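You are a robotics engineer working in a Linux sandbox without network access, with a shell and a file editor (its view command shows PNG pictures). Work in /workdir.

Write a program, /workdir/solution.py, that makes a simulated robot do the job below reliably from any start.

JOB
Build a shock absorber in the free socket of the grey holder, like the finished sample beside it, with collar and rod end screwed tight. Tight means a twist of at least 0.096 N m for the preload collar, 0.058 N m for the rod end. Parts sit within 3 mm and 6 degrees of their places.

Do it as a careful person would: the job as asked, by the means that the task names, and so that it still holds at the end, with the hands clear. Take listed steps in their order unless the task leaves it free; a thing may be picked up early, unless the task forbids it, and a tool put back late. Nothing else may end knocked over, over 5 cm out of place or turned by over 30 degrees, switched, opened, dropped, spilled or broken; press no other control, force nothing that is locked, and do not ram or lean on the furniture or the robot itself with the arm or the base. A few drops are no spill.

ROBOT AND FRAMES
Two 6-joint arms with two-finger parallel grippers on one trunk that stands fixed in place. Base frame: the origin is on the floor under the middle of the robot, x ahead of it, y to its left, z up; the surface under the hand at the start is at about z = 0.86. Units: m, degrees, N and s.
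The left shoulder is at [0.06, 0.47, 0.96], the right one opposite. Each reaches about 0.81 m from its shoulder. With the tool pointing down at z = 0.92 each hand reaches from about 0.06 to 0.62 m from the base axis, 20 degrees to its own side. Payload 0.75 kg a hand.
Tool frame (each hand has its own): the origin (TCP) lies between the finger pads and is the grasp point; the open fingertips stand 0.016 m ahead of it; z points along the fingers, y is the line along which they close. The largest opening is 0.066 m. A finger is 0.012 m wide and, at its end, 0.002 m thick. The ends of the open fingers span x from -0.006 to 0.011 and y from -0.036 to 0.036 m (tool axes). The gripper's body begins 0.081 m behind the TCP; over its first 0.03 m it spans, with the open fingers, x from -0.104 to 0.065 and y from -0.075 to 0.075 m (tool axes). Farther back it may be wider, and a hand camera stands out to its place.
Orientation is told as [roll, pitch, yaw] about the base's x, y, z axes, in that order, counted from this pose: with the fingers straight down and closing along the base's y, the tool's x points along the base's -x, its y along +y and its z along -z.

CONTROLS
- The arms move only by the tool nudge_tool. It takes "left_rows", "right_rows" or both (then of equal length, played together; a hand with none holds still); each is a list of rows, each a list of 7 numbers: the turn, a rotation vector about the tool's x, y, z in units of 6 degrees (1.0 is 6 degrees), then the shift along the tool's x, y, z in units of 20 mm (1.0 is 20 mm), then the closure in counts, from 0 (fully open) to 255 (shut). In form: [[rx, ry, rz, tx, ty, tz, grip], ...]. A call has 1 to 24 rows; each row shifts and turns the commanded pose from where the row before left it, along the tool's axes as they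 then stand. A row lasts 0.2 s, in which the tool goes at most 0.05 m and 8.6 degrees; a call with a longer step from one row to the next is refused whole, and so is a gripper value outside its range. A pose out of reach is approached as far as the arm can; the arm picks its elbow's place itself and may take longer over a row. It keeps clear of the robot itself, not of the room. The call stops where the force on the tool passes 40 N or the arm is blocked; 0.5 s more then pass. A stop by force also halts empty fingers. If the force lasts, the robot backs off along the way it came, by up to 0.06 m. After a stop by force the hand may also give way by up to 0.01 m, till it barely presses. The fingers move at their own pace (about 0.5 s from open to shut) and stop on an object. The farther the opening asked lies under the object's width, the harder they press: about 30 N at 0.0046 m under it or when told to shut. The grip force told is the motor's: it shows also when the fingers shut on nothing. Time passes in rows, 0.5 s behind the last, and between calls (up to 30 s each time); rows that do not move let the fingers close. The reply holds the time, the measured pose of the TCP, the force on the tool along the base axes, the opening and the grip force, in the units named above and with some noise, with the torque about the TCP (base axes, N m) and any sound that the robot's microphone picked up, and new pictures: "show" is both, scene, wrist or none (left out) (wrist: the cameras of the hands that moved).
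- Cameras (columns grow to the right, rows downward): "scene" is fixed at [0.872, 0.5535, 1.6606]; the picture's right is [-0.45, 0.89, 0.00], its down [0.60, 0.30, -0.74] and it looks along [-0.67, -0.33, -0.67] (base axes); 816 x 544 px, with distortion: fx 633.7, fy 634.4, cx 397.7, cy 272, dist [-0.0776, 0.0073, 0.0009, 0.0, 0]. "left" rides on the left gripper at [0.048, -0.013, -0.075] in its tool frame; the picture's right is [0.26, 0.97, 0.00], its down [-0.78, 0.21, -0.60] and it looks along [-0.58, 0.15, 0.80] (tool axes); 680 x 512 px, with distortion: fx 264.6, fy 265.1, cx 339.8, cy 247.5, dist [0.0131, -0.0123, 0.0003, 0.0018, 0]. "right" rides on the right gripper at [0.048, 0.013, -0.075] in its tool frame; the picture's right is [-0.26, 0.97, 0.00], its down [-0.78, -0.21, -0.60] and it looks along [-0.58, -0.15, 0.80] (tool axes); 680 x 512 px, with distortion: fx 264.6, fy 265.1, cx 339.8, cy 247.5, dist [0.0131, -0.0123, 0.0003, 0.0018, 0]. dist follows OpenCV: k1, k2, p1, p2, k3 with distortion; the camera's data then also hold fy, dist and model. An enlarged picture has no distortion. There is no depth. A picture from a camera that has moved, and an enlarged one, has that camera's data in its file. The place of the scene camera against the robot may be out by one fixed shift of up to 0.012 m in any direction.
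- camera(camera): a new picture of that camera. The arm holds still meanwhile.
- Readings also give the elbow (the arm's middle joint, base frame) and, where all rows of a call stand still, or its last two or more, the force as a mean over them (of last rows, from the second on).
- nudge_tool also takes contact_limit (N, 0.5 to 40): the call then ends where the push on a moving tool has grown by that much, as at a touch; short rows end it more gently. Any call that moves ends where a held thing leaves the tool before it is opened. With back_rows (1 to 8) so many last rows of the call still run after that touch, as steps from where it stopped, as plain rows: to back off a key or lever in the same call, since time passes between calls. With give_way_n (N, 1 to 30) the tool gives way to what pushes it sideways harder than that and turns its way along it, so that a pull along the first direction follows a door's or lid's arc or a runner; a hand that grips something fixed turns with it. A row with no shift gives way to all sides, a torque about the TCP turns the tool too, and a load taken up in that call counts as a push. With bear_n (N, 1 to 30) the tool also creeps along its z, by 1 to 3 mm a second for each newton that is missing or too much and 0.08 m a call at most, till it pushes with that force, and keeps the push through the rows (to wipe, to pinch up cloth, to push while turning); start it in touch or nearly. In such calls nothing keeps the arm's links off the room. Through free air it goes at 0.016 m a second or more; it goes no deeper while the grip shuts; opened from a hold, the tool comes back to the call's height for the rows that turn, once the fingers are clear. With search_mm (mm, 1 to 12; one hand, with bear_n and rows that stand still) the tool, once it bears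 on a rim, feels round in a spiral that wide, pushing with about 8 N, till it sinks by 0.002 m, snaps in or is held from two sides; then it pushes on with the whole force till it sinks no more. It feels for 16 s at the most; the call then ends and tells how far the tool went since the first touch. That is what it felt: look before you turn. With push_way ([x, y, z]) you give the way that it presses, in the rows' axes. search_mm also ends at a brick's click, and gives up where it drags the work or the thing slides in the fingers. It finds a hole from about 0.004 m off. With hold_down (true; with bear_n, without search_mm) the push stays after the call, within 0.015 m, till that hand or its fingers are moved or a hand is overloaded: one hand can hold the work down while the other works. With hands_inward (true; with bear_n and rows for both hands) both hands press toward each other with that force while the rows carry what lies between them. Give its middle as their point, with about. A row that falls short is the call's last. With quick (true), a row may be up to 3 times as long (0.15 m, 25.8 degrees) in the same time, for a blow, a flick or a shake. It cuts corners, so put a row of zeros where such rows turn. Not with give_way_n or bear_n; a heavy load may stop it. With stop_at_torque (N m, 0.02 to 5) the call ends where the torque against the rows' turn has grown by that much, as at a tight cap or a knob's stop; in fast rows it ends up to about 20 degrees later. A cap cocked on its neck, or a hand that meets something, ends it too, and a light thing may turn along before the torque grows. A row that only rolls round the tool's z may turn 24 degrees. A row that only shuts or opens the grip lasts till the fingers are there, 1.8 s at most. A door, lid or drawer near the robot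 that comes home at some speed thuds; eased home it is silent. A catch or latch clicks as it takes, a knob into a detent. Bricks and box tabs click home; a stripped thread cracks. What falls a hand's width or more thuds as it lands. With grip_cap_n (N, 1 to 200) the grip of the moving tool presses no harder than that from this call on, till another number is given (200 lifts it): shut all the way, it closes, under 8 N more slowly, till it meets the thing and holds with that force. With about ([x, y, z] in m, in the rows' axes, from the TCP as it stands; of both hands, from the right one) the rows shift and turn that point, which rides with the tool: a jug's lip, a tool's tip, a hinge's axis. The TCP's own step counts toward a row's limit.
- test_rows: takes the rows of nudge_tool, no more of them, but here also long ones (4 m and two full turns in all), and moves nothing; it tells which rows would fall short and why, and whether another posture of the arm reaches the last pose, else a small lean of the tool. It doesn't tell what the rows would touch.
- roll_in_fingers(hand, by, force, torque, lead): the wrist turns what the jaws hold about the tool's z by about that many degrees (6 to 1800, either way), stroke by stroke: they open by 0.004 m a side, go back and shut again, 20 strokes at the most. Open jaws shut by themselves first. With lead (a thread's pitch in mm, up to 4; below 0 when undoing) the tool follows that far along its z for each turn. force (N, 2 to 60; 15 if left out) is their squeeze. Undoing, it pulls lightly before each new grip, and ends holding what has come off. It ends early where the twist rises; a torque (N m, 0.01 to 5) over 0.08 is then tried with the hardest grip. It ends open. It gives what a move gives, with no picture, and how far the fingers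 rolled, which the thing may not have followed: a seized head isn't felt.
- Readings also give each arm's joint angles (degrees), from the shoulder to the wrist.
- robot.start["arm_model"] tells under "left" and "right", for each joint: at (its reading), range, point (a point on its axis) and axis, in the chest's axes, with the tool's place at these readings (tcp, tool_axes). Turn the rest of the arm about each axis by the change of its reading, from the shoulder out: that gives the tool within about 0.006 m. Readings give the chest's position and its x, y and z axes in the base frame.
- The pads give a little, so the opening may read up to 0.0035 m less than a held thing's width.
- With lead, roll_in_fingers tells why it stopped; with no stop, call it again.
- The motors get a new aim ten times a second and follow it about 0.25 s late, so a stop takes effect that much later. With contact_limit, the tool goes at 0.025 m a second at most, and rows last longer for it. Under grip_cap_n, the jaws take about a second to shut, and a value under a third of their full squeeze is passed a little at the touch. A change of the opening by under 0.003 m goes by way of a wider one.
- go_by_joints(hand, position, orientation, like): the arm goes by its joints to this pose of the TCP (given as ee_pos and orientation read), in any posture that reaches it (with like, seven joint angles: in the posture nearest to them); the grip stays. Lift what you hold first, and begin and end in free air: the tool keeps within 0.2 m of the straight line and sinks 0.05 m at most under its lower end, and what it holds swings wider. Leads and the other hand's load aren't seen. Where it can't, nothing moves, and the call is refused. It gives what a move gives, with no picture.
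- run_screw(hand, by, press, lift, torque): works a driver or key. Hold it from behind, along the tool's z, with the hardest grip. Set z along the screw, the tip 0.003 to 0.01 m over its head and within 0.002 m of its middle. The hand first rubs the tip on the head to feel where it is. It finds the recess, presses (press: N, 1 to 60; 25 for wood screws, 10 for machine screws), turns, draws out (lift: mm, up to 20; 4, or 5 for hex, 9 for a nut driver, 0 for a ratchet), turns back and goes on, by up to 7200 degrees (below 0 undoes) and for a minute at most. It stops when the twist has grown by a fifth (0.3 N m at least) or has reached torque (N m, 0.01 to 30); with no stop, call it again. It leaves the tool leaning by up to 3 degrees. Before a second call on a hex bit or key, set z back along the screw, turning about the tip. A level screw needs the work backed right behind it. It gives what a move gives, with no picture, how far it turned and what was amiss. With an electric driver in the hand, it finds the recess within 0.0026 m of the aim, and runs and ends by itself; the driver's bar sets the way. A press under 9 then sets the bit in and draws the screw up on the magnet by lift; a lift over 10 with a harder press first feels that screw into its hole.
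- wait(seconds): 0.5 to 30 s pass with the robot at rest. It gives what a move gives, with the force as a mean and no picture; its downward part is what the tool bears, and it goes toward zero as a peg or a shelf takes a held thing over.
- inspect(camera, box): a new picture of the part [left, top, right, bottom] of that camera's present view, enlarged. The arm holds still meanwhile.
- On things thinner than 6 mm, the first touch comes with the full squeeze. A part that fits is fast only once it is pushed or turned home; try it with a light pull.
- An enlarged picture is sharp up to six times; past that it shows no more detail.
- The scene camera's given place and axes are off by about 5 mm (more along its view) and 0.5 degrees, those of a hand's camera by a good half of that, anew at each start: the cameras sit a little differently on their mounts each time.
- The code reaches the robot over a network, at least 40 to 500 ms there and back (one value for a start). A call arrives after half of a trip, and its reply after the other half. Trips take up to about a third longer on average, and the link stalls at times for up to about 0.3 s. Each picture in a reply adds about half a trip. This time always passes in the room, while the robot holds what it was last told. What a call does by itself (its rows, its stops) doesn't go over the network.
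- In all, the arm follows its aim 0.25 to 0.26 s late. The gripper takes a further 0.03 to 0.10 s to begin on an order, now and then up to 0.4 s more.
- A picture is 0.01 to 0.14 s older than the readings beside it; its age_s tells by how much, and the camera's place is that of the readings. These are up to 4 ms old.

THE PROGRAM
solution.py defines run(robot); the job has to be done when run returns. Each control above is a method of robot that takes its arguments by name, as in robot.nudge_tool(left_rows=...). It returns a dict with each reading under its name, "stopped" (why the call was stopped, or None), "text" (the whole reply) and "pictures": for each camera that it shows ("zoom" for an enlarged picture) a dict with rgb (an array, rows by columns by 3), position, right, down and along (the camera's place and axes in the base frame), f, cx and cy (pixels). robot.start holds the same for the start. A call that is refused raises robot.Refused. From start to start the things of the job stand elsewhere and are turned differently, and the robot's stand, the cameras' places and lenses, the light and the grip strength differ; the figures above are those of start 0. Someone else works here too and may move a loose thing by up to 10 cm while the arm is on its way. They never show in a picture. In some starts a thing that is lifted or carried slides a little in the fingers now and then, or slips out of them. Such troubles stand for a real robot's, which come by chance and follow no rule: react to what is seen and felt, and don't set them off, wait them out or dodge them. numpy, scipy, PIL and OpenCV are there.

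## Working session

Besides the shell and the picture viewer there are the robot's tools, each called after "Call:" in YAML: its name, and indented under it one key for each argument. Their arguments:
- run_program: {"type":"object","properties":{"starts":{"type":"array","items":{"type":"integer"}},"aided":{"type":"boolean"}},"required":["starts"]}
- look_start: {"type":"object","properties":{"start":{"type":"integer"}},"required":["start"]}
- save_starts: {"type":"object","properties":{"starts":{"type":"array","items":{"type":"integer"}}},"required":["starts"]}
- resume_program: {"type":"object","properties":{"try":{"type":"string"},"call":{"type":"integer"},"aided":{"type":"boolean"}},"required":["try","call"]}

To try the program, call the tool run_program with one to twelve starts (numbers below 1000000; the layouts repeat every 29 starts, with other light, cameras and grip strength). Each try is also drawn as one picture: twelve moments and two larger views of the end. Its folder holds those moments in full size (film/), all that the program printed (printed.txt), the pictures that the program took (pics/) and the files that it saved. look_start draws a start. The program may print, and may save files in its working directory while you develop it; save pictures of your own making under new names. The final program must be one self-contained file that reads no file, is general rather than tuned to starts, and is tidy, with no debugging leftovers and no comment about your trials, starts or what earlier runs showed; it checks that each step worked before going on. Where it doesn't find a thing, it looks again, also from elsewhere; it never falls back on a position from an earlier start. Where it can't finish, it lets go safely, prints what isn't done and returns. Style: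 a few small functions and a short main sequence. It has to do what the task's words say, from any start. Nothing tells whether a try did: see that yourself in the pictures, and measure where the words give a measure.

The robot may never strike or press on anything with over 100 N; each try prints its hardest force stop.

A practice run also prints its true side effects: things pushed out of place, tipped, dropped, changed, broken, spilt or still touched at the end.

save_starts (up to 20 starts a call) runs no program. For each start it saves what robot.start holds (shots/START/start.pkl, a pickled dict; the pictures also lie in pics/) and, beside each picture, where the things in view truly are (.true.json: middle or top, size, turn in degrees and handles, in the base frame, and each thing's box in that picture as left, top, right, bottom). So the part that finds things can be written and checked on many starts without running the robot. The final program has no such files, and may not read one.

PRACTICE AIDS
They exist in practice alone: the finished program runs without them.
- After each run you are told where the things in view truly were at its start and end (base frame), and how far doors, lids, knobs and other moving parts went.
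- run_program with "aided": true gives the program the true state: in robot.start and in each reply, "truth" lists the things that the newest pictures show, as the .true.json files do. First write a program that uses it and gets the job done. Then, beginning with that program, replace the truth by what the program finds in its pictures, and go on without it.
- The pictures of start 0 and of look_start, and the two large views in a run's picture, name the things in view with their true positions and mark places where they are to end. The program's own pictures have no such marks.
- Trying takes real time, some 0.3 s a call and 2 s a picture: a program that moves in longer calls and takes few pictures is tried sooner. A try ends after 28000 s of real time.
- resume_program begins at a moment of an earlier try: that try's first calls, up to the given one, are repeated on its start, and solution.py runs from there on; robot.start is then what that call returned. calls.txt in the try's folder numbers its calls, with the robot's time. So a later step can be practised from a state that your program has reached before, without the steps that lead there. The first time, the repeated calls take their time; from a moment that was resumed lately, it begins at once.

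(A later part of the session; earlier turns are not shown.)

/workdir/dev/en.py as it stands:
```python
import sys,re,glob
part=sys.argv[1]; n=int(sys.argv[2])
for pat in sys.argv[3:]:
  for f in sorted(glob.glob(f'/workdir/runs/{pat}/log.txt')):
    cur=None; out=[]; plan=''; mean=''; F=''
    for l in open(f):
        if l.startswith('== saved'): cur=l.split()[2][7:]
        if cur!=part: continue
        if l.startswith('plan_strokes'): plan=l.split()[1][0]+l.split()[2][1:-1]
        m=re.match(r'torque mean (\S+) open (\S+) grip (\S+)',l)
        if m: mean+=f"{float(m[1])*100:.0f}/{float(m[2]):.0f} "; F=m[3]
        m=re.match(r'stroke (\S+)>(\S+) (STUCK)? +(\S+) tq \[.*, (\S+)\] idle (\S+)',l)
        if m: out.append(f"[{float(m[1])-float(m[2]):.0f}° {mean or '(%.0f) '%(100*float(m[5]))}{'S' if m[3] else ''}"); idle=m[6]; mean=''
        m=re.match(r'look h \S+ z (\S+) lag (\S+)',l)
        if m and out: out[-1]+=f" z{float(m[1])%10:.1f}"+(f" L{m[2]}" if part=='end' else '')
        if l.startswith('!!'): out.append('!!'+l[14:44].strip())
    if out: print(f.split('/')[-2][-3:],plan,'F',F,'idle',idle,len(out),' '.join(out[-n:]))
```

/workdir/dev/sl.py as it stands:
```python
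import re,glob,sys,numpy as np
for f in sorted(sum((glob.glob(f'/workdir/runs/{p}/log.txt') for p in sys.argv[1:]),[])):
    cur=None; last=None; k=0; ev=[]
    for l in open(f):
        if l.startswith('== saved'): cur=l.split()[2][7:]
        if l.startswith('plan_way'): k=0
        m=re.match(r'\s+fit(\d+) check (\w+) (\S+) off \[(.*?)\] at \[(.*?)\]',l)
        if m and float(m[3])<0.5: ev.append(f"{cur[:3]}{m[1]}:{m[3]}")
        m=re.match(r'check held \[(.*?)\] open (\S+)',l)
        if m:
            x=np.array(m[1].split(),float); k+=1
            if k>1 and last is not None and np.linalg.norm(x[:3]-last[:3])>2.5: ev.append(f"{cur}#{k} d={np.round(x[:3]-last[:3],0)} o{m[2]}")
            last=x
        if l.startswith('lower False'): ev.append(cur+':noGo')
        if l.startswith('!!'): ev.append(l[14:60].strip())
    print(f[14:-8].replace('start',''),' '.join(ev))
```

Call:
run_program:
  starts: [193,194,195,196,197,198,199,200,201,202,203,204]

```text
start 193: the program ran to its end; ended at 1077 s after 621 calls; force stops 0; side effects: none; picture: runs/044_start193/film.png
truly, at the start (base frame, m): shock body middle [0.425, 0.108, 0.925], turned -90.0 degrees; bump stop middle [0.413, -0.183, 0.866], turned -144.0 degrees; shock spring middle [0.367, -0.018, 0.892], turned 93.0 degrees; spring cup middle [0.406, 0.19, 0.867], turned -39.0 degrees; preload collar middle [0.343, -0.106, 0.865], turned 90.0 degrees; rod end middle [0.303, -0.139, 0.873], turned 38.0 degrees; finished shock absorber middle [0.475, -0.052, 0.936], turned -90.0 degrees; oil bottle cap middle [0.568, -0.068, 0.954], turned -65.0 degrees; oil bottle cap middle [0.585, -0.132, 0.954], turned -112.0 degrees; shock oil bottle middle [0.568, -0.068, 0.909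], turned -65.0 degrees; pinion gear middle [0.547, -0.011, 0.865], turned -40.0 degrees; shock oil bottle middle [0.585, -0.132, 0.909], turned -112.0 degrees; pinion gear middle [0.563, 0.028, 0.865], turned -90.0 degrees; felt dauber middle [0.552, -0.253, 0.895], turned -90.0 degrees; shock stand middle [0.58, 0.16, 0.877], turned -90.0 degrees; pinion gear middle [0.586, -0.022, 0.865], turned 10.0 degrees
truly, at the end (base frame, m): shock body middle [0.475, 0.02, 0.927], turned -92.0 degrees; bump stop middle [0.475, 0.02, 0.952], turned -132.0 degrees; shock spring middle [0.475, 0.021, 0.935], turned 101.0 degrees; spring cup middle [0.475, 0.02, 0.971], turned -54.0 degrees; preload collar middle [0.475, 0.02, 0.898], turned 94.0 degrees; rod end middle [0.475, 0.02, 0.991], turned -91.0 degrees; body clip middle [0.355, 0.55, 0.947], turned -43.0 degrees; left rear wheel middle [0.345, 0.601, 0.91], turned to -0.0 degrees (shut 0.0, open 360.0); run-in motor middle [0.527, 0.436, 0.897], turned -43.0 degrees; battery lead middle [0.544, 0.554, 0.918]; battery lead middle [0.553, 0.566, 0.916]; felt dauber middle [0.552, -0.253, 0.895], turned -90.0 degrees; battery connector middle [0.596, 0.553, 0.924], turned -74.0 degrees; tin of tyre dressing middle [0.57, -0.3, 0.864], turned -90.0 degrees; spare wheel middle [0.595, -0.365, 0.873], turned -90.0 degrees; model car middle [0.5, 0.663, 0.95], turned -43.0 degrees
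truly, parts that move: left rear wheel turns from 0 (shut) to 360 (open) degrees: -0 at the start, -0 to -0 on the way, -0 at the end; right rear wheel turns from 0 (shut) to 360 (open) degrees: -0 at the start, -0 to -0 on the way, -0 at the end; motor spindle turns from 0 (shut) to 360 (open) degrees: 0.1 at the start, 0.1 to 0.1 on the way, 0.1 at the end; run-in motor switch slides from 0 (shut) to 8 (open) mm: 0 at the start, 0 to 0 on the way, 0 at the end; speed dial turns from 0 (shut) to 180 (open) degrees: 0 at the start, 0 to 0 on the way, 0 at the end
The shock absorber is built, with collar and rod end tight.

start 194: the program ran to its end; ended at 949 s after 680 calls; force stops 0; side effects: none; picture: runs/044_start194/film.png
truly, at the start (base frame, m): shock body middle [0.425, 0.058, 0.925], turned -90.0 degrees; bump stop middle [0.512, -0.152, 0.866], turned 71.0 degrees; shock spring middle [0.431, 0.172, 0.892], turned 77.0 degrees; spring cup middle [0.411, -0.012, 0.867], turned 110.0 degrees; preload collar middle [0.36, -0.074, 0.865], turned 40.0 degrees; rod end middle [0.407, -0.092, 0.873], turned -135.0 degrees; finished shock absorber middle [0.475, -0.102, 0.936], turned -90.0 degrees; oil bottle cap middle [0.568, -0.118, 0.954], turned -65.0 degrees; oil bottle cap middle [0.585, -0.182, 0.954], turned -112.0 degrees; shock oil bottle middle [0.568, -0.118, 0.909], turned -65.0 degrees; pinion gear middle [0.547, -0.061, 0.865], turned -40.0 degrees; shock oil bottle middle [0.585, -0.182, 0.909], turned -112.0 degrees; body clip middle [0.408, 0.455, 0.946], turned -43.0 degrees; body clip middle [0.413, 0.457, 0.958], turned -43.0 degrees; shock stand middle [0.58, 0.11, 0.877], turned -90.0 degrees; shock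 absorber middle [0.568, 0.213, 0.867], turned 0.0 degrees
truly, at the end (base frame, m): shock body middle [0.475, -0.03, 0.927], turned -93.0 degrees; bump stop middle [0.475, -0.03, 0.952], turned 19.0 degrees; shock spring middle [0.474, -0.03, 0.935], turned 44.0 degrees; spring cup middle [0.475, -0.03, 0.971], turned 46.0 degrees; preload collar middle [0.475, -0.03, 0.898], turned 47.0 degrees; rod end middle [0.475, -0.03, 0.991], turned 16.0 degrees; body clip middle [0.413, 0.457, 0.958], turned -43.0 degrees; body clip middle [0.408, 0.455, 0.946], turned -43.0 degrees; left rear wheel middle [0.345, 0.551, 0.91], turned to -0.0 degrees (shut 0.0, open 360.0); spur gear middle [0.461, 0.512, 0.925], turned to -0.0 degrees (shut 0.0, open 360.0); run-in motor switch middle [0.54, 0.368, 0.935], slid to 0.0 (shut 0.0, open 0.008); car battery middle [0.483, 0.572, 0.902], turned -43.0 degrees; run-in motor middle [0.527, 0.386, 0.897], turned -43.0 degrees; speed dial middle [0.56, 0.349, 0.938], turned to 0.0 degrees (shut 0.0, open 180.0); car lead middle [0.5, 0.652, 0.937]; car lead middle [0.51, 0.653, 0.936]
truly, parts that move: left rear wheel turns from 0 (shut) to 360 (open) degrees: -0 at the start, -0 to -0 on the way, -0 at the end; spur gear turns from 0 (shut) to 360 (open) degrees: -0 at the start, -0 to -0 on the way, -0 at the end; run-in motor switch slides from 0 (shut) to 8 (open) mm: 0 at the start, 0 to 0 on the way, 0 at the end; speed dial turns from 0 (shut) to 180 (open) degrees: 0 at the start, 0 to 0 on the way, 0 at the end; right rear wheel turns from 0 (shut) to 360 (open) degrees: -0 at the start, -0 to -0 on the way, -0 at the end; motor spindle turns from 0 (shut) to 360 (open) degrees: 0.1 at the start, 0.1 to 0.1 on the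 way, 0.1 at the end
The shock absorber is built, with collar and rod end tight.

start 195: the program ran to its end; ended at 1002 s after 729 calls; force stops 0; side effects: none; picture: runs/044_start195/film.png
truly, at the start (base frame, m): shock body middle [0.375, 0.008, 0.925], turned -90.0 degrees; bump stop middle [0.288, -0.229, 0.866], turned 126.0 degrees; shock spring middle [0.423, -0.245, 0.892], turned 15.0 degrees; spring cup middle [0.356, -0.165, 0.867], turned 118.0 degrees; preload collar middle [0.287, -0.064, 0.865], turned -21.0 degrees; rod end middle [0.383, -0.267, 0.873], turned -91.0 degrees; finished shock absorber middle [0.425, -0.152, 0.936], turned -90.0 degrees; oil bottle cap middle [0.535, -0.232, 0.954], turned -112.0 degrees; oil bottle cap middle [0.518, -0.168, 0.954], turned -65.0 degrees; shock oil bottle middle [0.535, -0.232, 0.909], turned -112.0 degrees; felt dauber middle [0.502, -0.353, 0.895], turned -90.0 degrees; shock oil bottle middle [0.518, -0.168, 0.909], turned -65.0 degrees; shock stand middle [0.53, 0.06, 0.877], turned -90.0 degrees; pinion gear middle [0.497, -0.111, 0.865], turned -40.0 degrees; pinion gear middle [0.513, -0.072, 0.865], turned -90.0 degrees; tin of tyre dressing middle [0.52, -0.4, 0.864], turned -90.0 degrees
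truly, at the end (base frame, m): shock body middle [0.425, -0.08, 0.927], turned -92.0 degrees; bump stop middle [0.425, -0.081, 0.952], turned 100.0 degrees; shock spring middle [0.424, -0.08, 0.935], turned -33.0 degrees; spring cup middle [0.425, -0.08, 0.971], turned 101.0 degrees; preload collar middle [0.425, -0.08, 0.898], turned -32.0 degrees; rod end middle [0.425, -0.08, 0.991], turned 104.0 degrees; body clip middle [0.305, 0.45, 0.947], turned -43.0 degrees; body clip middle [0.363, 0.407, 0.958], turned -43.0 degrees; body clip middle [0.358, 0.405, 0.946], turned -43.0 degrees; left rear wheel middle [0.295, 0.501, 0.91], turned to -0.0 degrees (shut 0.0, open 360.0); spur gear middle [0.411, 0.462, 0.925], turned to -0.0 degrees (shut 0.0, open 360.0); right rear wheel middle [0.405, 0.399, 0.91], turned to -0.0 degrees (shut 0.0, open 360.0); motor spindle middle [0.42, 0.386, 0.91], turned to 0.1 degrees (shut 0.0, open 360.0); car battery middle [0.433, 0.522, 0.902], turned -43.0 degrees; run-in motor switch middle [0.49, 0.318, 0.935], slid to 0.0 (shut 0.0, open 0.008); run-in motor middle [0.477, 0.336, 0.897], turned -43.0 degrees
truly, parts that move: left rear wheel turns from 0 (shut) to 360 (open) degrees: -0 at the start, -0 to -0 on the way, -0 at the end; spur gear turns from 0 (shut) to 360 (open) degrees: -0 at the start, -0 to -0 on the way, -0 at the end; right rear wheel turns from 0 (shut) to 360 (open) degrees: -0 at the start, -0 to -0 on the way, -0 at the end; motor spindle turns from 0 (shut) to 360 (open) degrees: 0.1 at the start, 0.1 to 0.1 on the way, 0.1 at the end; run-in motor switch slides from 0 (shut) to 8 (open) mm: 0 at the start, 0 to 0 on the way, 0 at the end
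trouble: the shock body slips in the fingers
The shock absorber is built, with collar and rod end tight.

start 196: the program ran to its end; ended at 1283 s after 767 calls; force stops 0; side effects: none; picture: runs/044_start196/film.png
truly, at the start (base frame, m): shock body middle [0.475, -0.042, 0.925], turned -90.0 degrees; bump stop middle [0.389, 0.083, 0.866], turned 141.0 degrees; shock spring middle [0.429, -0.118, 0.892], turned -42.0 degrees; spring cup middle [0.379, -0.14, 0.867], turned -179.0 degrees; preload collar middle [0.382, -0.056, 0.865], turned 155.0 degrees; rod end middle [0.471, -0.163, 0.873], turned -31.0 degrees; finished shock absorber middle [0.525, -0.202, 0.936], turned -90.0 degrees; oil bottle cap middle [0.618, -0.218, 0.954], turned -65.0 degrees; oil bottle cap middle [0.635, -0.282, 0.954], turned -112.0 degrees; shock oil bottle middle [0.618, -0.218, 0.909], turned -65.0 degrees; body clip middle [0.458, 0.355, 0.946], turned -43.0 degrees; body clip middle [0.462, 0.357, 0.958], turned -43.0 degrees; shock oil bottle middle [0.635, -0.282, 0.909], turned -112.0 degrees; pinion gear middle [0.597, -0.161, 0.865], turned -40.0 degrees; felt dauber middle [0.602, -0.403, 0.895], turned -90.0 degrees; pinion gear middle [0.613, -0.122, 0.865], turned -90.0 degrees
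truly, at the end (base frame, m): shock body middle [0.525, -0.13, 0.927], turned -92.0 degrees; bump stop middle [0.524, -0.13, 0.952], turned 80.0 degrees; shock spring middle [0.526, -0.13, 0.935], turned -102.0 degrees; spring cup middle [0.525, -0.13, 0.971], turned 123.0 degrees; preload collar middle [0.525, -0.13, 0.898], turned 89.0 degrees; rod end middle [0.525, -0.13, 0.991], turned 143.0 degrees; left rear wheel middle [0.395, 0.451, 0.91], turned to -0.0 degrees (shut 0.0, open 360.0); body clip middle [0.462, 0.357, 0.958], turned -43.0 degrees; body clip middle [0.458, 0.355, 0.946], turned -43.0 degrees; spur gear middle [0.511, 0.412, 0.925], turned to -0.0 degrees (shut 0.0, open 360.0); car battery middle [0.533, 0.472, 0.902], turned -43.0 degrees; car lead middle [0.55, 0.552, 0.937]; car lead middle [0.56, 0.553, 0.936]; finished shock absorber middle [0.525, -0.202, 0.936], turned -90.0 degrees; model car middle [0.55, 0.513, 0.95], turned -43.0 degrees; car plug middle [0.594, 0.564, 0.955], turned 98.0 degrees
truly, parts that move: left rear wheel turns from 0 (shut) to 360 (open) degrees: -0 at the start, -0 to -0 on the way, -0 at the end; spur gear turns from 0 (shut) to 360 (open) degrees: -0 at the start, -0 to -0 on the way, -0 at the end; right rear wheel turns from 0 (shut) to 360 (open) degrees: -0 at the start, -0 to -0 on the way, -0 at the end; motor spindle turns from 0 (shut) to 360 (open) degrees: 0.1 at the start, 0.1 to 0.1 on the way, 0.1 at the end; speed dial turns from 0 (shut) to 180 (open) degrees: 0 at the start, 0 to 0 on the way, 0 at the end; run-in motor switch slides from 0 (shut) to 8 (open) mm: 0 at the start, 0 to 0 on the way, 0 at the end
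The shock absorber is built, with collar and rod end tight.

start 197: the program ran to its end; ended at 1013 s after 658 calls; force stops 0; side effects: none; picture: runs/044_start197/film.png
truly, at the start (base frame, m): shock body middle [0.375, 0.058, 0.925], turned -90.0 degrees; bump stop middle [0.372, 0.135, 0.866], turned -36.0 degrees; shock spring middle [0.269, -0.084, 0.892], turned -139.0 degrees; spring cup middle [0.292, 0.019, 0.867], turned -146.0 degrees; preload collar middle [0.33, -0.078, 0.865], turned -112.0 degrees; rod end middle [0.464, -0.208, 0.873], turned 78.0 degrees; finished shock absorber middle [0.425, -0.102, 0.936], turned -90.0 degrees; oil bottle cap middle [0.518, -0.118, 0.954], turned -65.0 degrees; oil bottle cap middle [0.535, -0.182, 0.954], turned -112.0 degrees; shock oil bottle middle [0.518, -0.118, 0.909], turned -65.0 degrees; pinion gear middle [0.497, -0.061, 0.865], turned -40.0 degrees; pinion gear middle [0.513, -0.022, 0.865], turned -90.0 degrees; shock stand middle [0.53, 0.11, 0.877], turned -90.0 degrees; shock oil bottle middle [0.535, -0.182, 0.909], turned -112.0 degrees; shock absorber middle [0.518, 0.213, 0.867], turned 0.0 degrees; pinion gear middle [0.536, -0.072, 0.865], turned 10.0 degrees
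truly, at the end (base frame, m): shock body middle [0.425, -0.03, 0.927], turned -92.0 degrees; bump stop middle [0.425, -0.03, 0.952], turned -38.0 degrees; shock spring middle [0.424, -0.03, 0.935], turned -127.0 degrees; spring cup middle [0.425, -0.03, 0.971], turned -169.0 degrees; preload collar middle [0.425, -0.03, 0.898], turned 179.0 degrees; rod end middle [0.425, -0.03, 0.991], turned -81.0 degrees; body clip middle [0.308, 0.504, 0.964], turned -43.0 degrees; body clip middle [0.305, 0.5, 0.947], turned -43.0 degrees; body clip middle [0.363, 0.457, 0.958], turned -43.0 degrees; body clip middle [0.358, 0.455, 0.946], turned -43.0 degrees; left rear wheel middle [0.295, 0.551, 0.91], turned to -0.0 degrees (shut 0.0, open 360.0); right rear wheel middle [0.405, 0.449, 0.91], turned to -0.0 degrees (shut 0.0, open 360.0); spur gear middle [0.411, 0.512, 0.925], turned to -0.0 degrees (shut 0.0, open 360.0); motor spindle middle [0.42, 0.436, 0.91], turned to 0.1 degrees (shut 0.0, open 360.0); run-in motor switch middle [0.49, 0.368, 0.935], slid to 0.0 (shut 0.0, open 0.008); speed dial middle [0.51, 0.349, 0.938], turned to 0.0 degrees (shut 0.0, open 180.0)
truly, parts that move: left rear wheel turns from 0 (shut) to 360 (open) degrees: -0 at the start, -0 to -0 on the way, -0 at the end; right rear wheel turns from 0 (shut) to 360 (open) degrees: -0 at the start, -0 to -0 on the way, -0 at the end; spur gear turns from 0 (shut) to 360 (open) degrees: -0 at the start, -0 to -0 on the way, -0 at the end; motor spindle turns from 0 (shut) to 360 (open) degrees: 0.1 at the start, 0.1 to 0.1 on the way, 0.1 at the end; run-in motor switch slides from 0 (shut) to 8 (open) mm: 0 at the start, 0 to 0 on the way, 0 at the end; speed dial turns from 0 (shut) to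 180 (open) degrees: 0 at the start, 0 to 0 on the way, 0 at the end
trouble: the spring cup is not where it was seen
The shock absorber is built, with collar and rod end tight.

start 198: the program ran to its end; ended at 1095 s after 777 calls; force stops 0; side effects: none; picture: runs/044_start198/film.png
truly, at the start (base frame, m): shock body middle [0.475, 0.108, 0.925], turned -90.0 degrees; bump stop middle [0.437, 0.251, 0.866], turned -149.0 degrees; shock spring middle [0.365, -0.077, 0.892], turned 27.0 degrees; spring cup middle [0.468, -0.102, 0.867], turned -67.0 degrees; preload collar middle [0.372, -0.178, 0.865], turned -142.0 degrees; rod end middle [0.442, -0.188, 0.873], turned 7.0 degrees; finished shock absorber middle [0.525, -0.052, 0.936], turned -90.0 degrees; oil bottle cap middle [0.618, -0.068, 0.954], turned -65.0 degrees; oil bottle cap middle [0.635, -0.132, 0.954], turned -112.0 degrees; pinion gear middle [0.597, -0.011, 0.865], turned -40.0 degrees; pinion gear middle [0.613, 0.028, 0.865], turned -90.0 degrees; shock oil bottle middle [0.618, -0.068, 0.909], turned -65.0 degrees; shock stand middle [0.63, 0.16, 0.877], turned -90.0 degrees; shock oil bottle middle [0.635, -0.132, 0.909], turned -112.0 degrees; felt dauber middle [0.602, -0.253, 0.895], turned -90.0 degrees; shock absorber middle [0.618, 0.263, 0.867], turned 0.0 degrees
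truly, at the end (base frame, m): shock body middle [0.525, 0.02, 0.927], turned -91.0 degrees; bump stop middle [0.525, 0.02, 0.952], turned -173.0 degrees; shock spring middle [0.525, 0.02, 0.935], turned 17.0 degrees; spring cup middle [0.525, 0.019, 0.971], turned -106.0 degrees; preload collar middle [0.525, 0.02, 0.898], turned 137.0 degrees; rod end middle [0.525, 0.02, 0.991], turned 104.0 degrees; left rear wheel middle [0.395, 0.601, 0.91], turned to -0.0 degrees (shut 0.0, open 360.0); right rear wheel middle [0.505, 0.499, 0.91], turned to -0.0 degrees (shut 0.0, open 360.0); motor spindle middle [0.52, 0.486, 0.91], turned to 0.1 degrees (shut 0.0, open 360.0); spur gear middle [0.511, 0.562, 0.925], turned to -0.0 degrees (shut 0.0, open 360.0); run-in motor middle [0.577, 0.436, 0.897], turned -43.0 degrees; car battery middle [0.533, 0.622, 0.902], turned -43.0 degrees; battery lead middle [0.594, 0.554, 0.918]; battery lead middle [0.603, 0.565, 0.916]
truly, parts that move: left rear wheel turns from 0 (shut) to 360 (open) degrees: -0 at the start, -0 to -0 on the way, -0 at the end; right rear wheel turns from 0 (shut) to 360 (open) degrees: -0 at the start, -0 to -0 on the way, -0 at the end; motor spindle turns from 0 (shut) to 360 (open) degrees: 0.1 at the start, 0.1 to 0.1 on the way, 0.1 at the end; spur gear turns from 0 (shut) to 360 (open) degrees: -0 at the start, -0 to -0 on the way, -0 at the end; run-in motor switch slides from 0 (shut) to 8 (open) mm: 0 at the start, 0 to 0 on the way, 0 at the end
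trouble: the build leans in its socket
The shock absorber is built, with collar and rod end tight.

start 199: the program ran to its end; ended at 909 s after 664 calls; force stops 0; side effects: none; picture: runs/044_start199/film.png
truly, at the start (base frame, m): shock body middle [0.425, 0.108, 0.925], turned -90.0 degrees; bump stop middle [0.321, 0.058, 0.866], turned -161.0 degrees; shock spring middle [0.345, 0.223, 0.892], turned 17.0 degrees; spring cup middle [0.498, 0.128, 0.867], turned -72.0 degrees; preload collar middle [0.383, -0.056, 0.865], turned 136.0 degrees; rod end middle [0.399, -0.108, 0.873], turned -169.0 degrees; finished shock absorber middle [0.475, -0.052, 0.936], turned -90.0 degrees; shock absorber middle [0.568, 0.263, 0.867], turned 0.0 degrees; run-in motor switch middle [0.54, 0.418, 0.935], slid to 0.0 (shut 0.0, open 0.008); speed dial middle [0.56, 0.399, 0.938], turned to 0.0 degrees (shut 0.0, open 180.0); oil bottle cap middle [0.568, -0.068, 0.954], turned -65.0 degrees; body clip middle [0.412, 0.507, 0.958], turned -43.0 degrees; body clip middle [0.408, 0.505, 0.946], turned -43.0 degrees; shock stand middle [0.58, 0.16, 0.877], turned -90.0 degrees; run-in motor middle [0.527, 0.436, 0.897], turned -43.0 degrees; oil bottle cap middle [0.585, -0.132, 0.954], turned -112.0 degrees
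truly, at the end (base frame, m): shock body middle [0.475, 0.02, 0.927], turned -93.0 degrees; bump stop middle [0.475, 0.02, 0.952], turned -150.0 degrees; shock spring middle [0.475, 0.021, 0.935], turned -10.0 degrees; spring cup middle [0.475, 0.02, 0.971], turned -126.0 degrees; preload collar middle [0.475, 0.02, 0.898], turned 153.0 degrees; rod end middle [0.475, 0.02, 0.991], turned 52.0 degrees; body clip middle [0.358, 0.554, 0.964], turned -43.0 degrees; body clip middle [0.355, 0.55, 0.947], turned -43.0 degrees; body clip middle [0.412, 0.507, 0.958], turned -43.0 degrees; body clip middle [0.408, 0.505, 0.946], turned -43.0 degrees; left rear wheel middle [0.345, 0.601, 0.91], turned to -0.0 degrees (shut 0.0, open 360.0); right rear wheel middle [0.455, 0.5, 0.91], turned to -0.0 degrees (shut 0.0, open 360.0); spur gear middle [0.461, 0.562, 0.925], turned to -0.0 degrees (shut 0.0, open 360.0); run-in motor switch middle [0.54, 0.418, 0.935], slid to 0.0 (shut 0.0, open 0.008); speed dial middle [0.56, 0.399, 0.938], turned to 0.0 degrees (shut 0.0, open 180.0); run-in motor middle [0.527, 0.436, 0.897], turned -43.0 degrees
truly, parts that move: run-in motor switch slides from 0 (shut) to 8 (open) mm: 0 at the start, 0 to 0 on the way, 0 at the end; speed dial turns from 0 (shut) to 180 (open) degrees: 0 at the start, 0 to 0 on the way, 0 at the end; left rear wheel turns from 0 (shut) to 360 (open) degrees: -0 at the start, -0 to -0 on the way, -0 at the end; right rear wheel turns from 0 (shut) to 360 (open) degrees: -0 at the start, -0 to -0 on the way, -0 at the end; spur gear turns from 0 (shut) to 360 (open) degrees: -0 at the start, -0 to -0 on the way, -0 at the end
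The shock absorber is built, with collar and rod end tight.

start 200: the program ran to its end; ended at 929 s after 683 calls; force stops 0; side effects: none; picture: runs/044_start200/film.png
truly, at the start (base frame, m): shock body middle [0.375, 0.058, 0.925], turned -90.0 degrees; bump stop middle [0.267, 0.096, 0.866], turned 75.0 degrees; shock spring middle [0.254, -0.086, 0.892], turned -46.0 degrees; spring cup middle [0.311, -0.106, 0.867], turned 18.0 degrees; preload collar middle [0.317, -0.003, 0.865], turned -35.0 degrees; rod end middle [0.426, -0.173, 0.873], turned -173.0 degrees; finished shock absorber middle [0.425, -0.102, 0.936], turned -90.0 degrees; oil bottle cap middle [0.518, -0.118, 0.954], turned -65.0 degrees; oil bottle cap middle [0.535, -0.182, 0.954], turned -112.0 degrees; shock oil bottle middle [0.518, -0.118, 0.909], turned -65.0 degrees; shock oil bottle middle [0.535, -0.182, 0.909], turned -112.0 degrees; felt dauber middle [0.502, -0.303, 0.895], turned -90.0 degrees; pinion gear middle [0.497, -0.061, 0.865], turned -40.0 degrees; shock stand middle [0.53, 0.11, 0.877], turned -90.0 degrees; pinion gear middle [0.536, -0.072, 0.865], turned 10.0 degrees; pinion gear middle [0.513, -0.022, 0.865], turned -90.0 degrees
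truly, at the end (base frame, m): shock body middle [0.425, -0.03, 0.927], turned -93.0 degrees; bump stop middle [0.425, -0.03, 0.952], turned 87.0 degrees; shock spring middle [0.425, -0.029, 0.935], turned -32.0 degrees; spring cup middle [0.425, -0.03, 0.971], turned 34.0 degrees; preload collar middle [0.425, -0.03, 0.898], turned -49.0 degrees; rod end middle [0.425, -0.03, 0.991], turned -54.0 degrees; body clip middle [0.308, 0.504, 0.964], turned -43.0 degrees; body clip middle [0.305, 0.5, 0.947], turned -43.0 degrees; body clip middle [0.363, 0.457, 0.958], turned -43.0 degrees; body clip middle [0.358, 0.455, 0.946], turned -43.0 degrees; left rear wheel middle [0.295, 0.551, 0.91], turned to -0.0 degrees (shut 0.0, open 360.0); right rear wheel middle [0.405, 0.449, 0.91], turned to -0.0 degrees (shut 0.0, open 360.0); spur gear middle [0.411, 0.512, 0.925], turned to -0.0 degrees (shut 0.0, open 360.0); motor spindle middle [0.42, 0.436, 0.91], turned to 0.1 degrees (shut 0.0, open 360.0); run-in motor switch middle [0.49, 0.368, 0.935], slid to 0.0 (shut 0.0, open 0.008); car battery middle [0.433, 0.572, 0.902], turned -43.0 degrees
truly, parts that move: left rear wheel turns from 0 (shut) to 360 (open) degrees: -0 at the start, -0 to -0 on the way, -0 at the end; right rear wheel turns from 0 (shut) to 360 (open) degrees: -0 at the start, -0 to -0 on the way, -0 at the end; spur gear turns from 0 (shut) to 360 (open) degrees: -0 at the start, -0 to -0 on the way, -0 at the end; motor spindle turns from 0 (shut) to 360 (open) degrees: 0.1 at the start, 0.1 to 0.1 on the way, 0.1 at the end; run-in motor switch slides from 0 (shut) to 8 (open) mm: 0 at the start, 0 to 0 on the way, 0 at the end; speed dial turns from 0 (shut) to 180 (open) degrees: 0 at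 the start, 0 to 0 on the way, 0 at the end
The shock absorber is built, with collar and rod end tight.

start 201: the program ran to its end; ended at 957 s after 676 calls; force stops 0; side effects: none; picture: runs/044_start201/film.png
truly, at the start (base frame, m): shock body middle [0.425, 0.108, 0.925], turned -90.0 degrees; bump stop middle [0.502, 0.108, 0.866], turned -103.0 degrees; shock spring middle [0.369, -0.065, 0.892], turned 129.0 degrees; spring cup middle [0.442, -0.149, 0.867], turned -72.0 degrees; preload collar middle [0.365, 0.083, 0.865], turned -106.0 degrees; rod end middle [0.347, -0.002, 0.873], turned 162.0 degrees; left rear wheel middle [0.345, 0.601, 0.91], turned to -0.0 degrees (shut 0.0, open 360.0); body clip middle [0.358, 0.554, 0.964], turned -43.0 degrees; body clip middle [0.355, 0.55, 0.947], turned -43.0 degrees; car power switch middle [0.459, 0.694, 0.897], slid to 0.0 (shut 0.0, open 0.006); car lead middle [0.5, 0.702, 0.937]; car lead middle [0.51, 0.703, 0.936]; pinion case lid middle [0.382, 0.88, 0.884], turned to -0.0 degrees (shut 0.0, open 115.0); finished shock absorber middle [0.475, -0.052, 0.936], turned -90.0 degrees; pinion case middle [0.382, 0.88, 0.872], turned -101.0 degrees; car plug middle [0.544, 0.714, 0.955], turned 98.0 degrees
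truly, at the end (base frame, m): shock body middle [0.475, 0.02, 0.927], turned -92.0 degrees; bump stop middle [0.475, 0.02, 0.952], turned -108.0 degrees; shock spring middle [0.475, 0.02, 0.935], turned 151.0 degrees; spring cup middle [0.475, 0.02, 0.971], turned -61.0 degrees; preload collar middle [0.475, 0.02, 0.898], turned -132.0 degrees; rod end middle [0.475, 0.02, 0.991], turned -35.0 degrees; body clip middle [0.358, 0.554, 0.964], turned -43.0 degrees; body clip middle [0.355, 0.55, 0.947], turned -43.0 degrees; body clip middle [0.413, 0.507, 0.958], turned -43.0 degrees; body clip middle [0.408, 0.505, 0.946], turned -43.0 degrees; left rear wheel middle [0.345, 0.601, 0.91], turned to -0.0 degrees (shut 0.0, open 360.0); right rear wheel middle [0.455, 0.499, 0.91], turned to -0.0 degrees (shut 0.0, open 360.0); motor spindle middle [0.47, 0.486, 0.91], turned to 0.1 degrees (shut 0.0, open 360.0); spur gear middle [0.461, 0.562, 0.925], turned to -0.0 degrees (shut 0.0, open 360.0); run-in motor switch middle [0.54, 0.418, 0.935], slid to 0.0 (shut 0.0, open 0.008); speed dial middle [0.56, 0.399, 0.938], turned to 0.0 degrees (shut 0.0, open 180.0)
truly, parts that move: left rear wheel turns from 0 (shut) to 360 (open) degrees: -0 at the start, -0 to -0 on the way, -0 at the end; car power switch slides from 0 (shut) to 6 (open) mm: 0 at the start, 0 to 0 on the way, 0 at the end; pinion case lid turns from 0 (shut) to 115 (open) degrees: -0 at the start, -0 to -0 on the way, -0 at the end; right rear wheel turns from 0 (shut) to 360 (open) degrees: -0 at the start, -0 to -0 on the way, -0 at the end; motor spindle turns from 0 (shut) to 360 (open) degrees: 0.1 at the start, 0.1 to 0.1 on the way, 0.1 at the end; spur gear turns from 0 (shut) to 360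 (open) degrees: -0 at the start, -0 to -0 on the way, -0 at the end; run-in motor switch slides from 0 (shut) to 8 (open) mm: 0 at the start, 0 to 0 on the way, 0 at the end; speed dial turns from 0 (shut) to 180 (open) degrees: 0 at the start, 0 to 0 on the way, 0 at the end
The shock absorber is built, with collar and rod end tight.

start 202: the program ran to its end; ended at 993 s after 663 calls; force stops 0; side effects: none; picture: runs/044_start202/film.png
truly, at the start (base frame, m): shock body middle [0.425, 0.008, 0.925], turned -90.0 degrees; bump stop middle [0.493, 0.033, 0.866], turned 15.0 degrees; shock spring middle [0.349, -0.017, 0.892], turned -135.0 degrees; spring cup middle [0.508, -0.279, 0.867], turned -155.0 degrees; preload collar middle [0.321, -0.154, 0.865], turned 132.0 degrees; rod end middle [0.378, -0.1, 0.873], turned -34.0 degrees; finished shock absorber middle [0.475, -0.152, 0.936], turned -90.0 degrees; oil bottle cap middle [0.568, -0.168, 0.954], turned -65.0 degrees; oil bottle cap middle [0.585, -0.232, 0.954], turned -112.0 degrees; shock oil bottle middle [0.568, -0.168, 0.909], turned -65.0 degrees; shock stand middle [0.58, 0.06, 0.877], turned -90.0 degrees; shock oil bottle middle [0.585, -0.232, 0.909], turned -112.0 degrees; pinion gear middle [0.547, -0.111, 0.865], turned -40.0 degrees; shock absorber middle [0.568, 0.163, 0.867], turned 0.0 degrees; pinion gear middle [0.563, -0.072, 0.865], turned -90.0 degrees; pinion gear middle [0.586, -0.122, 0.865], turned 10.0 degrees
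truly, at the end (base frame, m): shock body middle [0.475, -0.08, 0.927], turned -93.0 degrees; bump stop middle [0.475, -0.08, 0.952], turned 21.0 degrees; shock spring middle [0.474, -0.08, 0.935], turned 150.0 degrees; spring cup middle [0.475, -0.08, 0.971], turned -178.0 degrees; preload collar middle [0.475, -0.08, 0.898], turned 123.0 degrees; rod end middle [0.475, -0.08, 0.991], turned 174.0 degrees; body clip middle [0.358, 0.454, 0.964], turned -43.0 degrees; body clip middle [0.355, 0.45, 0.947], turned -43.0 degrees; body clip middle [0.408, 0.405, 0.946], turned -43.0 degrees; left rear wheel middle [0.345, 0.501, 0.91], turned to -0.0 degrees (shut 0.0, open 360.0); right rear wheel middle [0.455, 0.399, 0.91], turned to -0.0 degrees (shut 0.0, open 360.0); motor spindle middle [0.47, 0.386, 0.91], turned to 0.1 degrees (shut 0.0, open 360.0); car battery middle [0.483, 0.522, 0.902], turned -43.0 degrees; battery lead middle [0.544, 0.454, 0.918]; run-in motor switch middle [0.54, 0.318, 0.935], slid to 0.0 (shut 0.0, open 0.008); run-in motor middle [0.527, 0.336, 0.897], turned -43.0 degrees
truly, parts that move: left rear wheel turns from 0 (shut) to 360 (open) degrees: -0 at the start, -0 to -0 on the way, -0 at the end; right rear wheel turns from 0 (shut) to 360 (open) degrees: -0 at the start, -0 to -0 on the way, -0 at the end; motor spindle turns from 0 (shut) to 360 (open) degrees: 0.1 at the start, 0.1 to 0.1 on the way, 0.1 at the end; run-in motor switch slides from 0 (shut) to 8 (open) mm: 0 at the start, 0 to 0 on the way, 0 at the end; speed dial turns from 0 (shut) to 180 (open) degrees: 0 at the start, 0 to 0 on the way, 0 at the end; spur gear turns from 0 (shut) to 360 (open) degrees: -0 at the start, -0 to -0 on the way, -0 at the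 end
The shock absorber is built, with collar and rod end tight.

start 203: the program ran to its end; ended at 1046 s after 715 calls; force stops 0; side effects: none; picture: runs/044_start203/film.png
truly, at the start (base frame, m): shock body middle [0.375, 0.008, 0.925], turned -90.0 degrees; bump stop middle [0.415, 0.032, 0.866], turned -5.0 degrees; shock spring middle [0.309, 0.085, 0.892], turned 94.0 degrees; spring cup middle [0.462, 0.003, 0.867], turned -152.0 degrees; preload collar middle [0.334, -0.187, 0.865], turned -110.0 degrees; rod end middle [0.32, -0.126, 0.873], turned 133.0 degrees; finished shock absorber middle [0.425, -0.152, 0.936], turned -90.0 degrees; oil bottle cap middle [0.518, -0.168, 0.954], turned -65.0 degrees; oil bottle cap middle [0.535, -0.232, 0.954], turned -112.0 degrees; shock oil bottle middle [0.518, -0.168, 0.909], turned -65.0 degrees; shock oil bottle middle [0.535, -0.232, 0.909], turned -112.0 degrees; felt dauber middle [0.502, -0.353, 0.895], turned -90.0 degrees; pinion gear middle [0.497, -0.111, 0.865], turned -40.0 degrees; pinion gear middle [0.536, -0.122, 0.865], turned 10.0 degrees; block of solder cups middle [0.568, -0.292, 0.872], turned -76.0 degrees; pinion gear middle [0.513, -0.072, 0.865], turned -90.0 degrees
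truly, at the end (base frame, m): shock body middle [0.425, -0.08, 0.927], turned -92.0 degrees; bump stop middle [0.425, -0.08, 0.952], turned -37.0 degrees; shock spring middle [0.424, -0.08, 0.935], turned 12.0 degrees; spring cup middle [0.425, -0.08, 0.971], turned -180.0 degrees; preload collar middle [0.425, -0.08, 0.898], turned 165.0 degrees; rod end middle [0.425, -0.08, 0.991], turned -56.0 degrees; body clip middle [0.308, 0.454, 0.964], turned -43.0 degrees; body clip middle [0.305, 0.45, 0.947], turned -43.0 degrees; body clip middle [0.362, 0.407, 0.958], turned -43.0 degrees; body clip middle [0.358, 0.405, 0.946], turned -43.0 degrees; left rear wheel middle [0.295, 0.501, 0.91], turned to -0.0 degrees (shut 0.0, open 360.0); car battery middle [0.433, 0.522, 0.902], turned -43.0 degrees; battery lead middle [0.494, 0.454, 0.918]; run-in motor switch middle [0.49, 0.318, 0.935], slid to 0.0 (shut 0.0, open 0.008); battery lead middle [0.503, 0.466, 0.916]; run-in motor middle [0.477, 0.336, 0.897], turned -43.0 degrees
truly, parts that move: left rear wheel turns from 0 (shut) to 360 (open) degrees: -0 at the start, -0 to -0 on the way, -0 at the end; run-in motor switch slides from 0 (shut) to 8 (open) mm: 0 at the start, 0 to 0 on the way, 0 at the end; speed dial turns from 0 (shut) to 180 (open) degrees: 0 at the start, 0 to 0 on the way, 0 at the end; right rear wheel turns from 0 (shut) to 360 (open) degrees: -0 at the start, -0 to -0 on the way, -0 at the end; motor spindle turns from 0 (shut) to 360 (open) degrees: 0.1 at the start, 0.1 to 0.1 on the way, 0.1 at the end
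The shock absorber is built, with collar and rod end tight.

start 204: the program ran to its end; ended at 1348 s after 798 calls; force stops 0; side effects: none; picture: runs/044_start204/film.png
truly, at the start (base frame, m): shock body middle [0.425, -0.042, 0.925], turned -90.0 degrees; bump stop middle [0.408, -0.225, 0.866], turned -14.0 degrees; shock spring middle [0.342, -0.009, 0.892], turned -70.0 degrees; spring cup middle [0.392, -0.342, 0.867], turned 141.0 degrees; preload collar middle [0.35, -0.177, 0.865], turned -94.0 degrees; rod end middle [0.373, -0.121, 0.873], turned -15.0 degrees; finished shock absorber middle [0.475, -0.202, 0.936], turned -90.0 degrees; oil bottle cap middle [0.568, -0.218, 0.954], turned -65.0 degrees; oil bottle cap middle [0.585, -0.282, 0.954], turned -112.0 degrees; shock oil bottle middle [0.568, -0.218, 0.909], turned -65.0 degrees; shock stand middle [0.58, 0.01, 0.877], turned -90.0 degrees; shock absorber middle [0.568, 0.113, 0.867], turned 0.0 degrees; pinion gear middle [0.547, -0.161, 0.865], turned -40.0 degrees; body clip middle [0.408, 0.355, 0.946], turned -43.0 degrees; shock oil bottle middle [0.585, -0.282, 0.909], turned -112.0 degrees; body clip middle [0.412, 0.357, 0.958], turned -43.0 degrees
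truly, at the end (base frame, m): shock body middle [0.475, -0.13, 0.927], turned -93.0 degrees; bump stop middle [0.475, -0.13, 0.952], turned -7.0 degrees; shock spring middle [0.475, -0.13, 0.935], turned -154.0 degrees; spring cup middle [0.475, -0.13, 0.971], turned 86.0 degrees; preload collar middle [0.475, -0.13, 0.898], turned 179.0 degrees; rod end middle [0.475, -0.13, 0.991], turned 155.0 degrees; body clip middle [0.358, 0.404, 0.964], turned -43.0 degrees; body clip middle [0.355, 0.4, 0.947], turned -43.0 degrees; left rear wheel middle [0.345, 0.451, 0.91], turned to -0.0 degrees (shut 0.0, open 360.0); body clip middle [0.412, 0.357, 0.958], turned -43.0 degrees; body clip middle [0.408, 0.355, 0.946], turned -43.0 degrees; spur gear middle [0.461, 0.412, 0.925], turned to -0.0 degrees (shut 0.0, open 360.0); right rear wheel middle [0.455, 0.35, 0.91], turned to -0.0 degrees (shut 0.0, open 360.0); motor spindle middle [0.47, 0.336, 0.91], turned to 0.1 degrees (shut 0.0, open 360.0); car battery middle [0.483, 0.472, 0.902], turned -43.0 degrees; car lead middle [0.5, 0.552, 0.937]
truly, parts that move: left rear wheel turns from 0 (shut) to 360 (open) degrees: -0 at the start, -0 to -0 on the way, -0 at the end; spur gear turns from 0 (shut) to 360 (open) degrees: -0 at the start, -0 to -0 on the way, -0 at the end; right rear wheel turns from 0 (shut) to 360 (open) degrees: -0 at the start, -0 to -0 on the way, -0 at the end; motor spindle turns from 0 (shut) to 360 (open) degrees: 0.1 at the start, 0.1 to 0.1 on the way, 0.1 at the end; speed dial turns from 0 (shut) to 180 (open) degrees: 0 at the start, 0 to 0 on the way, 0 at the end; run-in motor switch slides from 0 (shut) to 8 (open) mm: 0 at the start, 0 to 0 on the way, 0 at the end
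The shock absorber is built, with collar and rod end tight.
```

```bash
cd /workdir; python3 dev/en.py end 2 '044_*' | cut -c1-260; echo; python3 dev/en.py collar 2 '044_*' | cut -c1-260; echo; python3 dev/sl.py '044_*' | cut -c1-220
```

```text
193 l35 F 33.1 idle -0.04 30 [33° 9/6 S z8.9 L2 [30° 14/6 S z9.1 L2
194 r35 F 26.1 idle -0.02 30 [33° 13/6 S z8.7 L4 [33° 19/7 S z8.7 L4
195 r35 F 33.0 idle -0.02 38 [33° 13/12 S z8.5 L4 [33° 17/13 S z8.7 L12
196 r35 F 33.3 idle 0.00 31 [33° 16/12 S z8.3 L8 [33° 11/13  z8.1 L24
197 r35 F 33.4 idle -0.06 29 [33° 8/12 S z8.4 L5 [33° 18/12 S z8.5 L9
198 l50 F 31.3 idle 0.02 45 [33° 44/6 S z8.9 L5 [33° (1)  z8.6 L44
199 l40 F 22.2 idle -0.05 32 [33° 3/13  z8.6 L33 [33° 7/14 S z8.6 L31
200 l35 F 33.0 idle -0.04 30 [33° 17/6 S z9.3 L6 [33° 16/6 S z9.5 L8
201 l35 F 33.0 idle -0.02 31 [33° 19/6 S z9.3 L11 [33° 19/8 S z9.1 L15
202 r35 F 32.7 idle -0.05 28 [33° 8/6 S z8.9 L3 [30° 8/6 S z9.0 L3
203 r35 F 29.6 idle -0.01 38 [33° 10/12 S z8.5 L4 [33° 14/12 S z8.2 L8
204 r35 F 27.2 idle 0.02 41 [33° 2/12  z8.7 L35 [33° (3)  z8.6 L30

193 l35 F 32.9 idle -0.03 16 [35° 43/28 S z4.4 [35° 26/28 S z4.3
194 l40 F 25.8 idle -0.04 19 [100° 10/29  z4.3 [33° 13/28 S z4.2
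195 l45 F 33.2 idle -0.06 17 [67° 7/29 24/28 S z4.4 [33° 10/29 S z4.3
196 r30 F 33.0 idle -0.02 45 [35° 24/28 S z4.4 [35° 27/28 S z4.4
197 l35 F 32.9 idle -0.04 16 [35° 31/28 S z4.3 [35° 15/29 S z4.2
198 l45 F 30.4 idle -0.05 16 [35° 13/28 S z4.3 [35° 30/28 S z4.4
199 l35 F 22.1 idle -0.01 16 [35° 21/28 S z4.4 [35° 20/28 S z4.3
200 l35 F 33.5 idle -0.03 16 [35° 13/29 S z4.1 [35° 16/28 S z4.3
201 l35 F 33.2 idle -0.02 16 [35° 22/28 S z4.3 [35° 23/29 S z4.3
202 l45 F 33.4 idle -0.07 20 [28° 12/28 S z4.5 [28° 10/28 S z4.4
203 l40 F 30.2 idle -0.04 18 [32° 13/28 S z4.2 [32° 18/29 S z4.2
204 r35 F 26.7 idle 0.02 27 [30° 26/29 S z4.3 [30° 18/29 S z4.4

044_193 
044_194 
044_195 bod065:0.40 pick : the shock body slips in the fingers
044_196 
044_197 col061:0.47 col063:0.15 col064:0.43 find : the spring cup is not where it was seen
044_198 seated : the build leans in its socket
044_199 
044_200 spr117:0.42 spr118:0.48 end135:0.28
044_201 
044_202 
044_203 
044_204 col065:0.32 collar#3 d=[ 2. -0.  5.] o29.1 spring#2 d=[3. 0. 2.] o24.6
```

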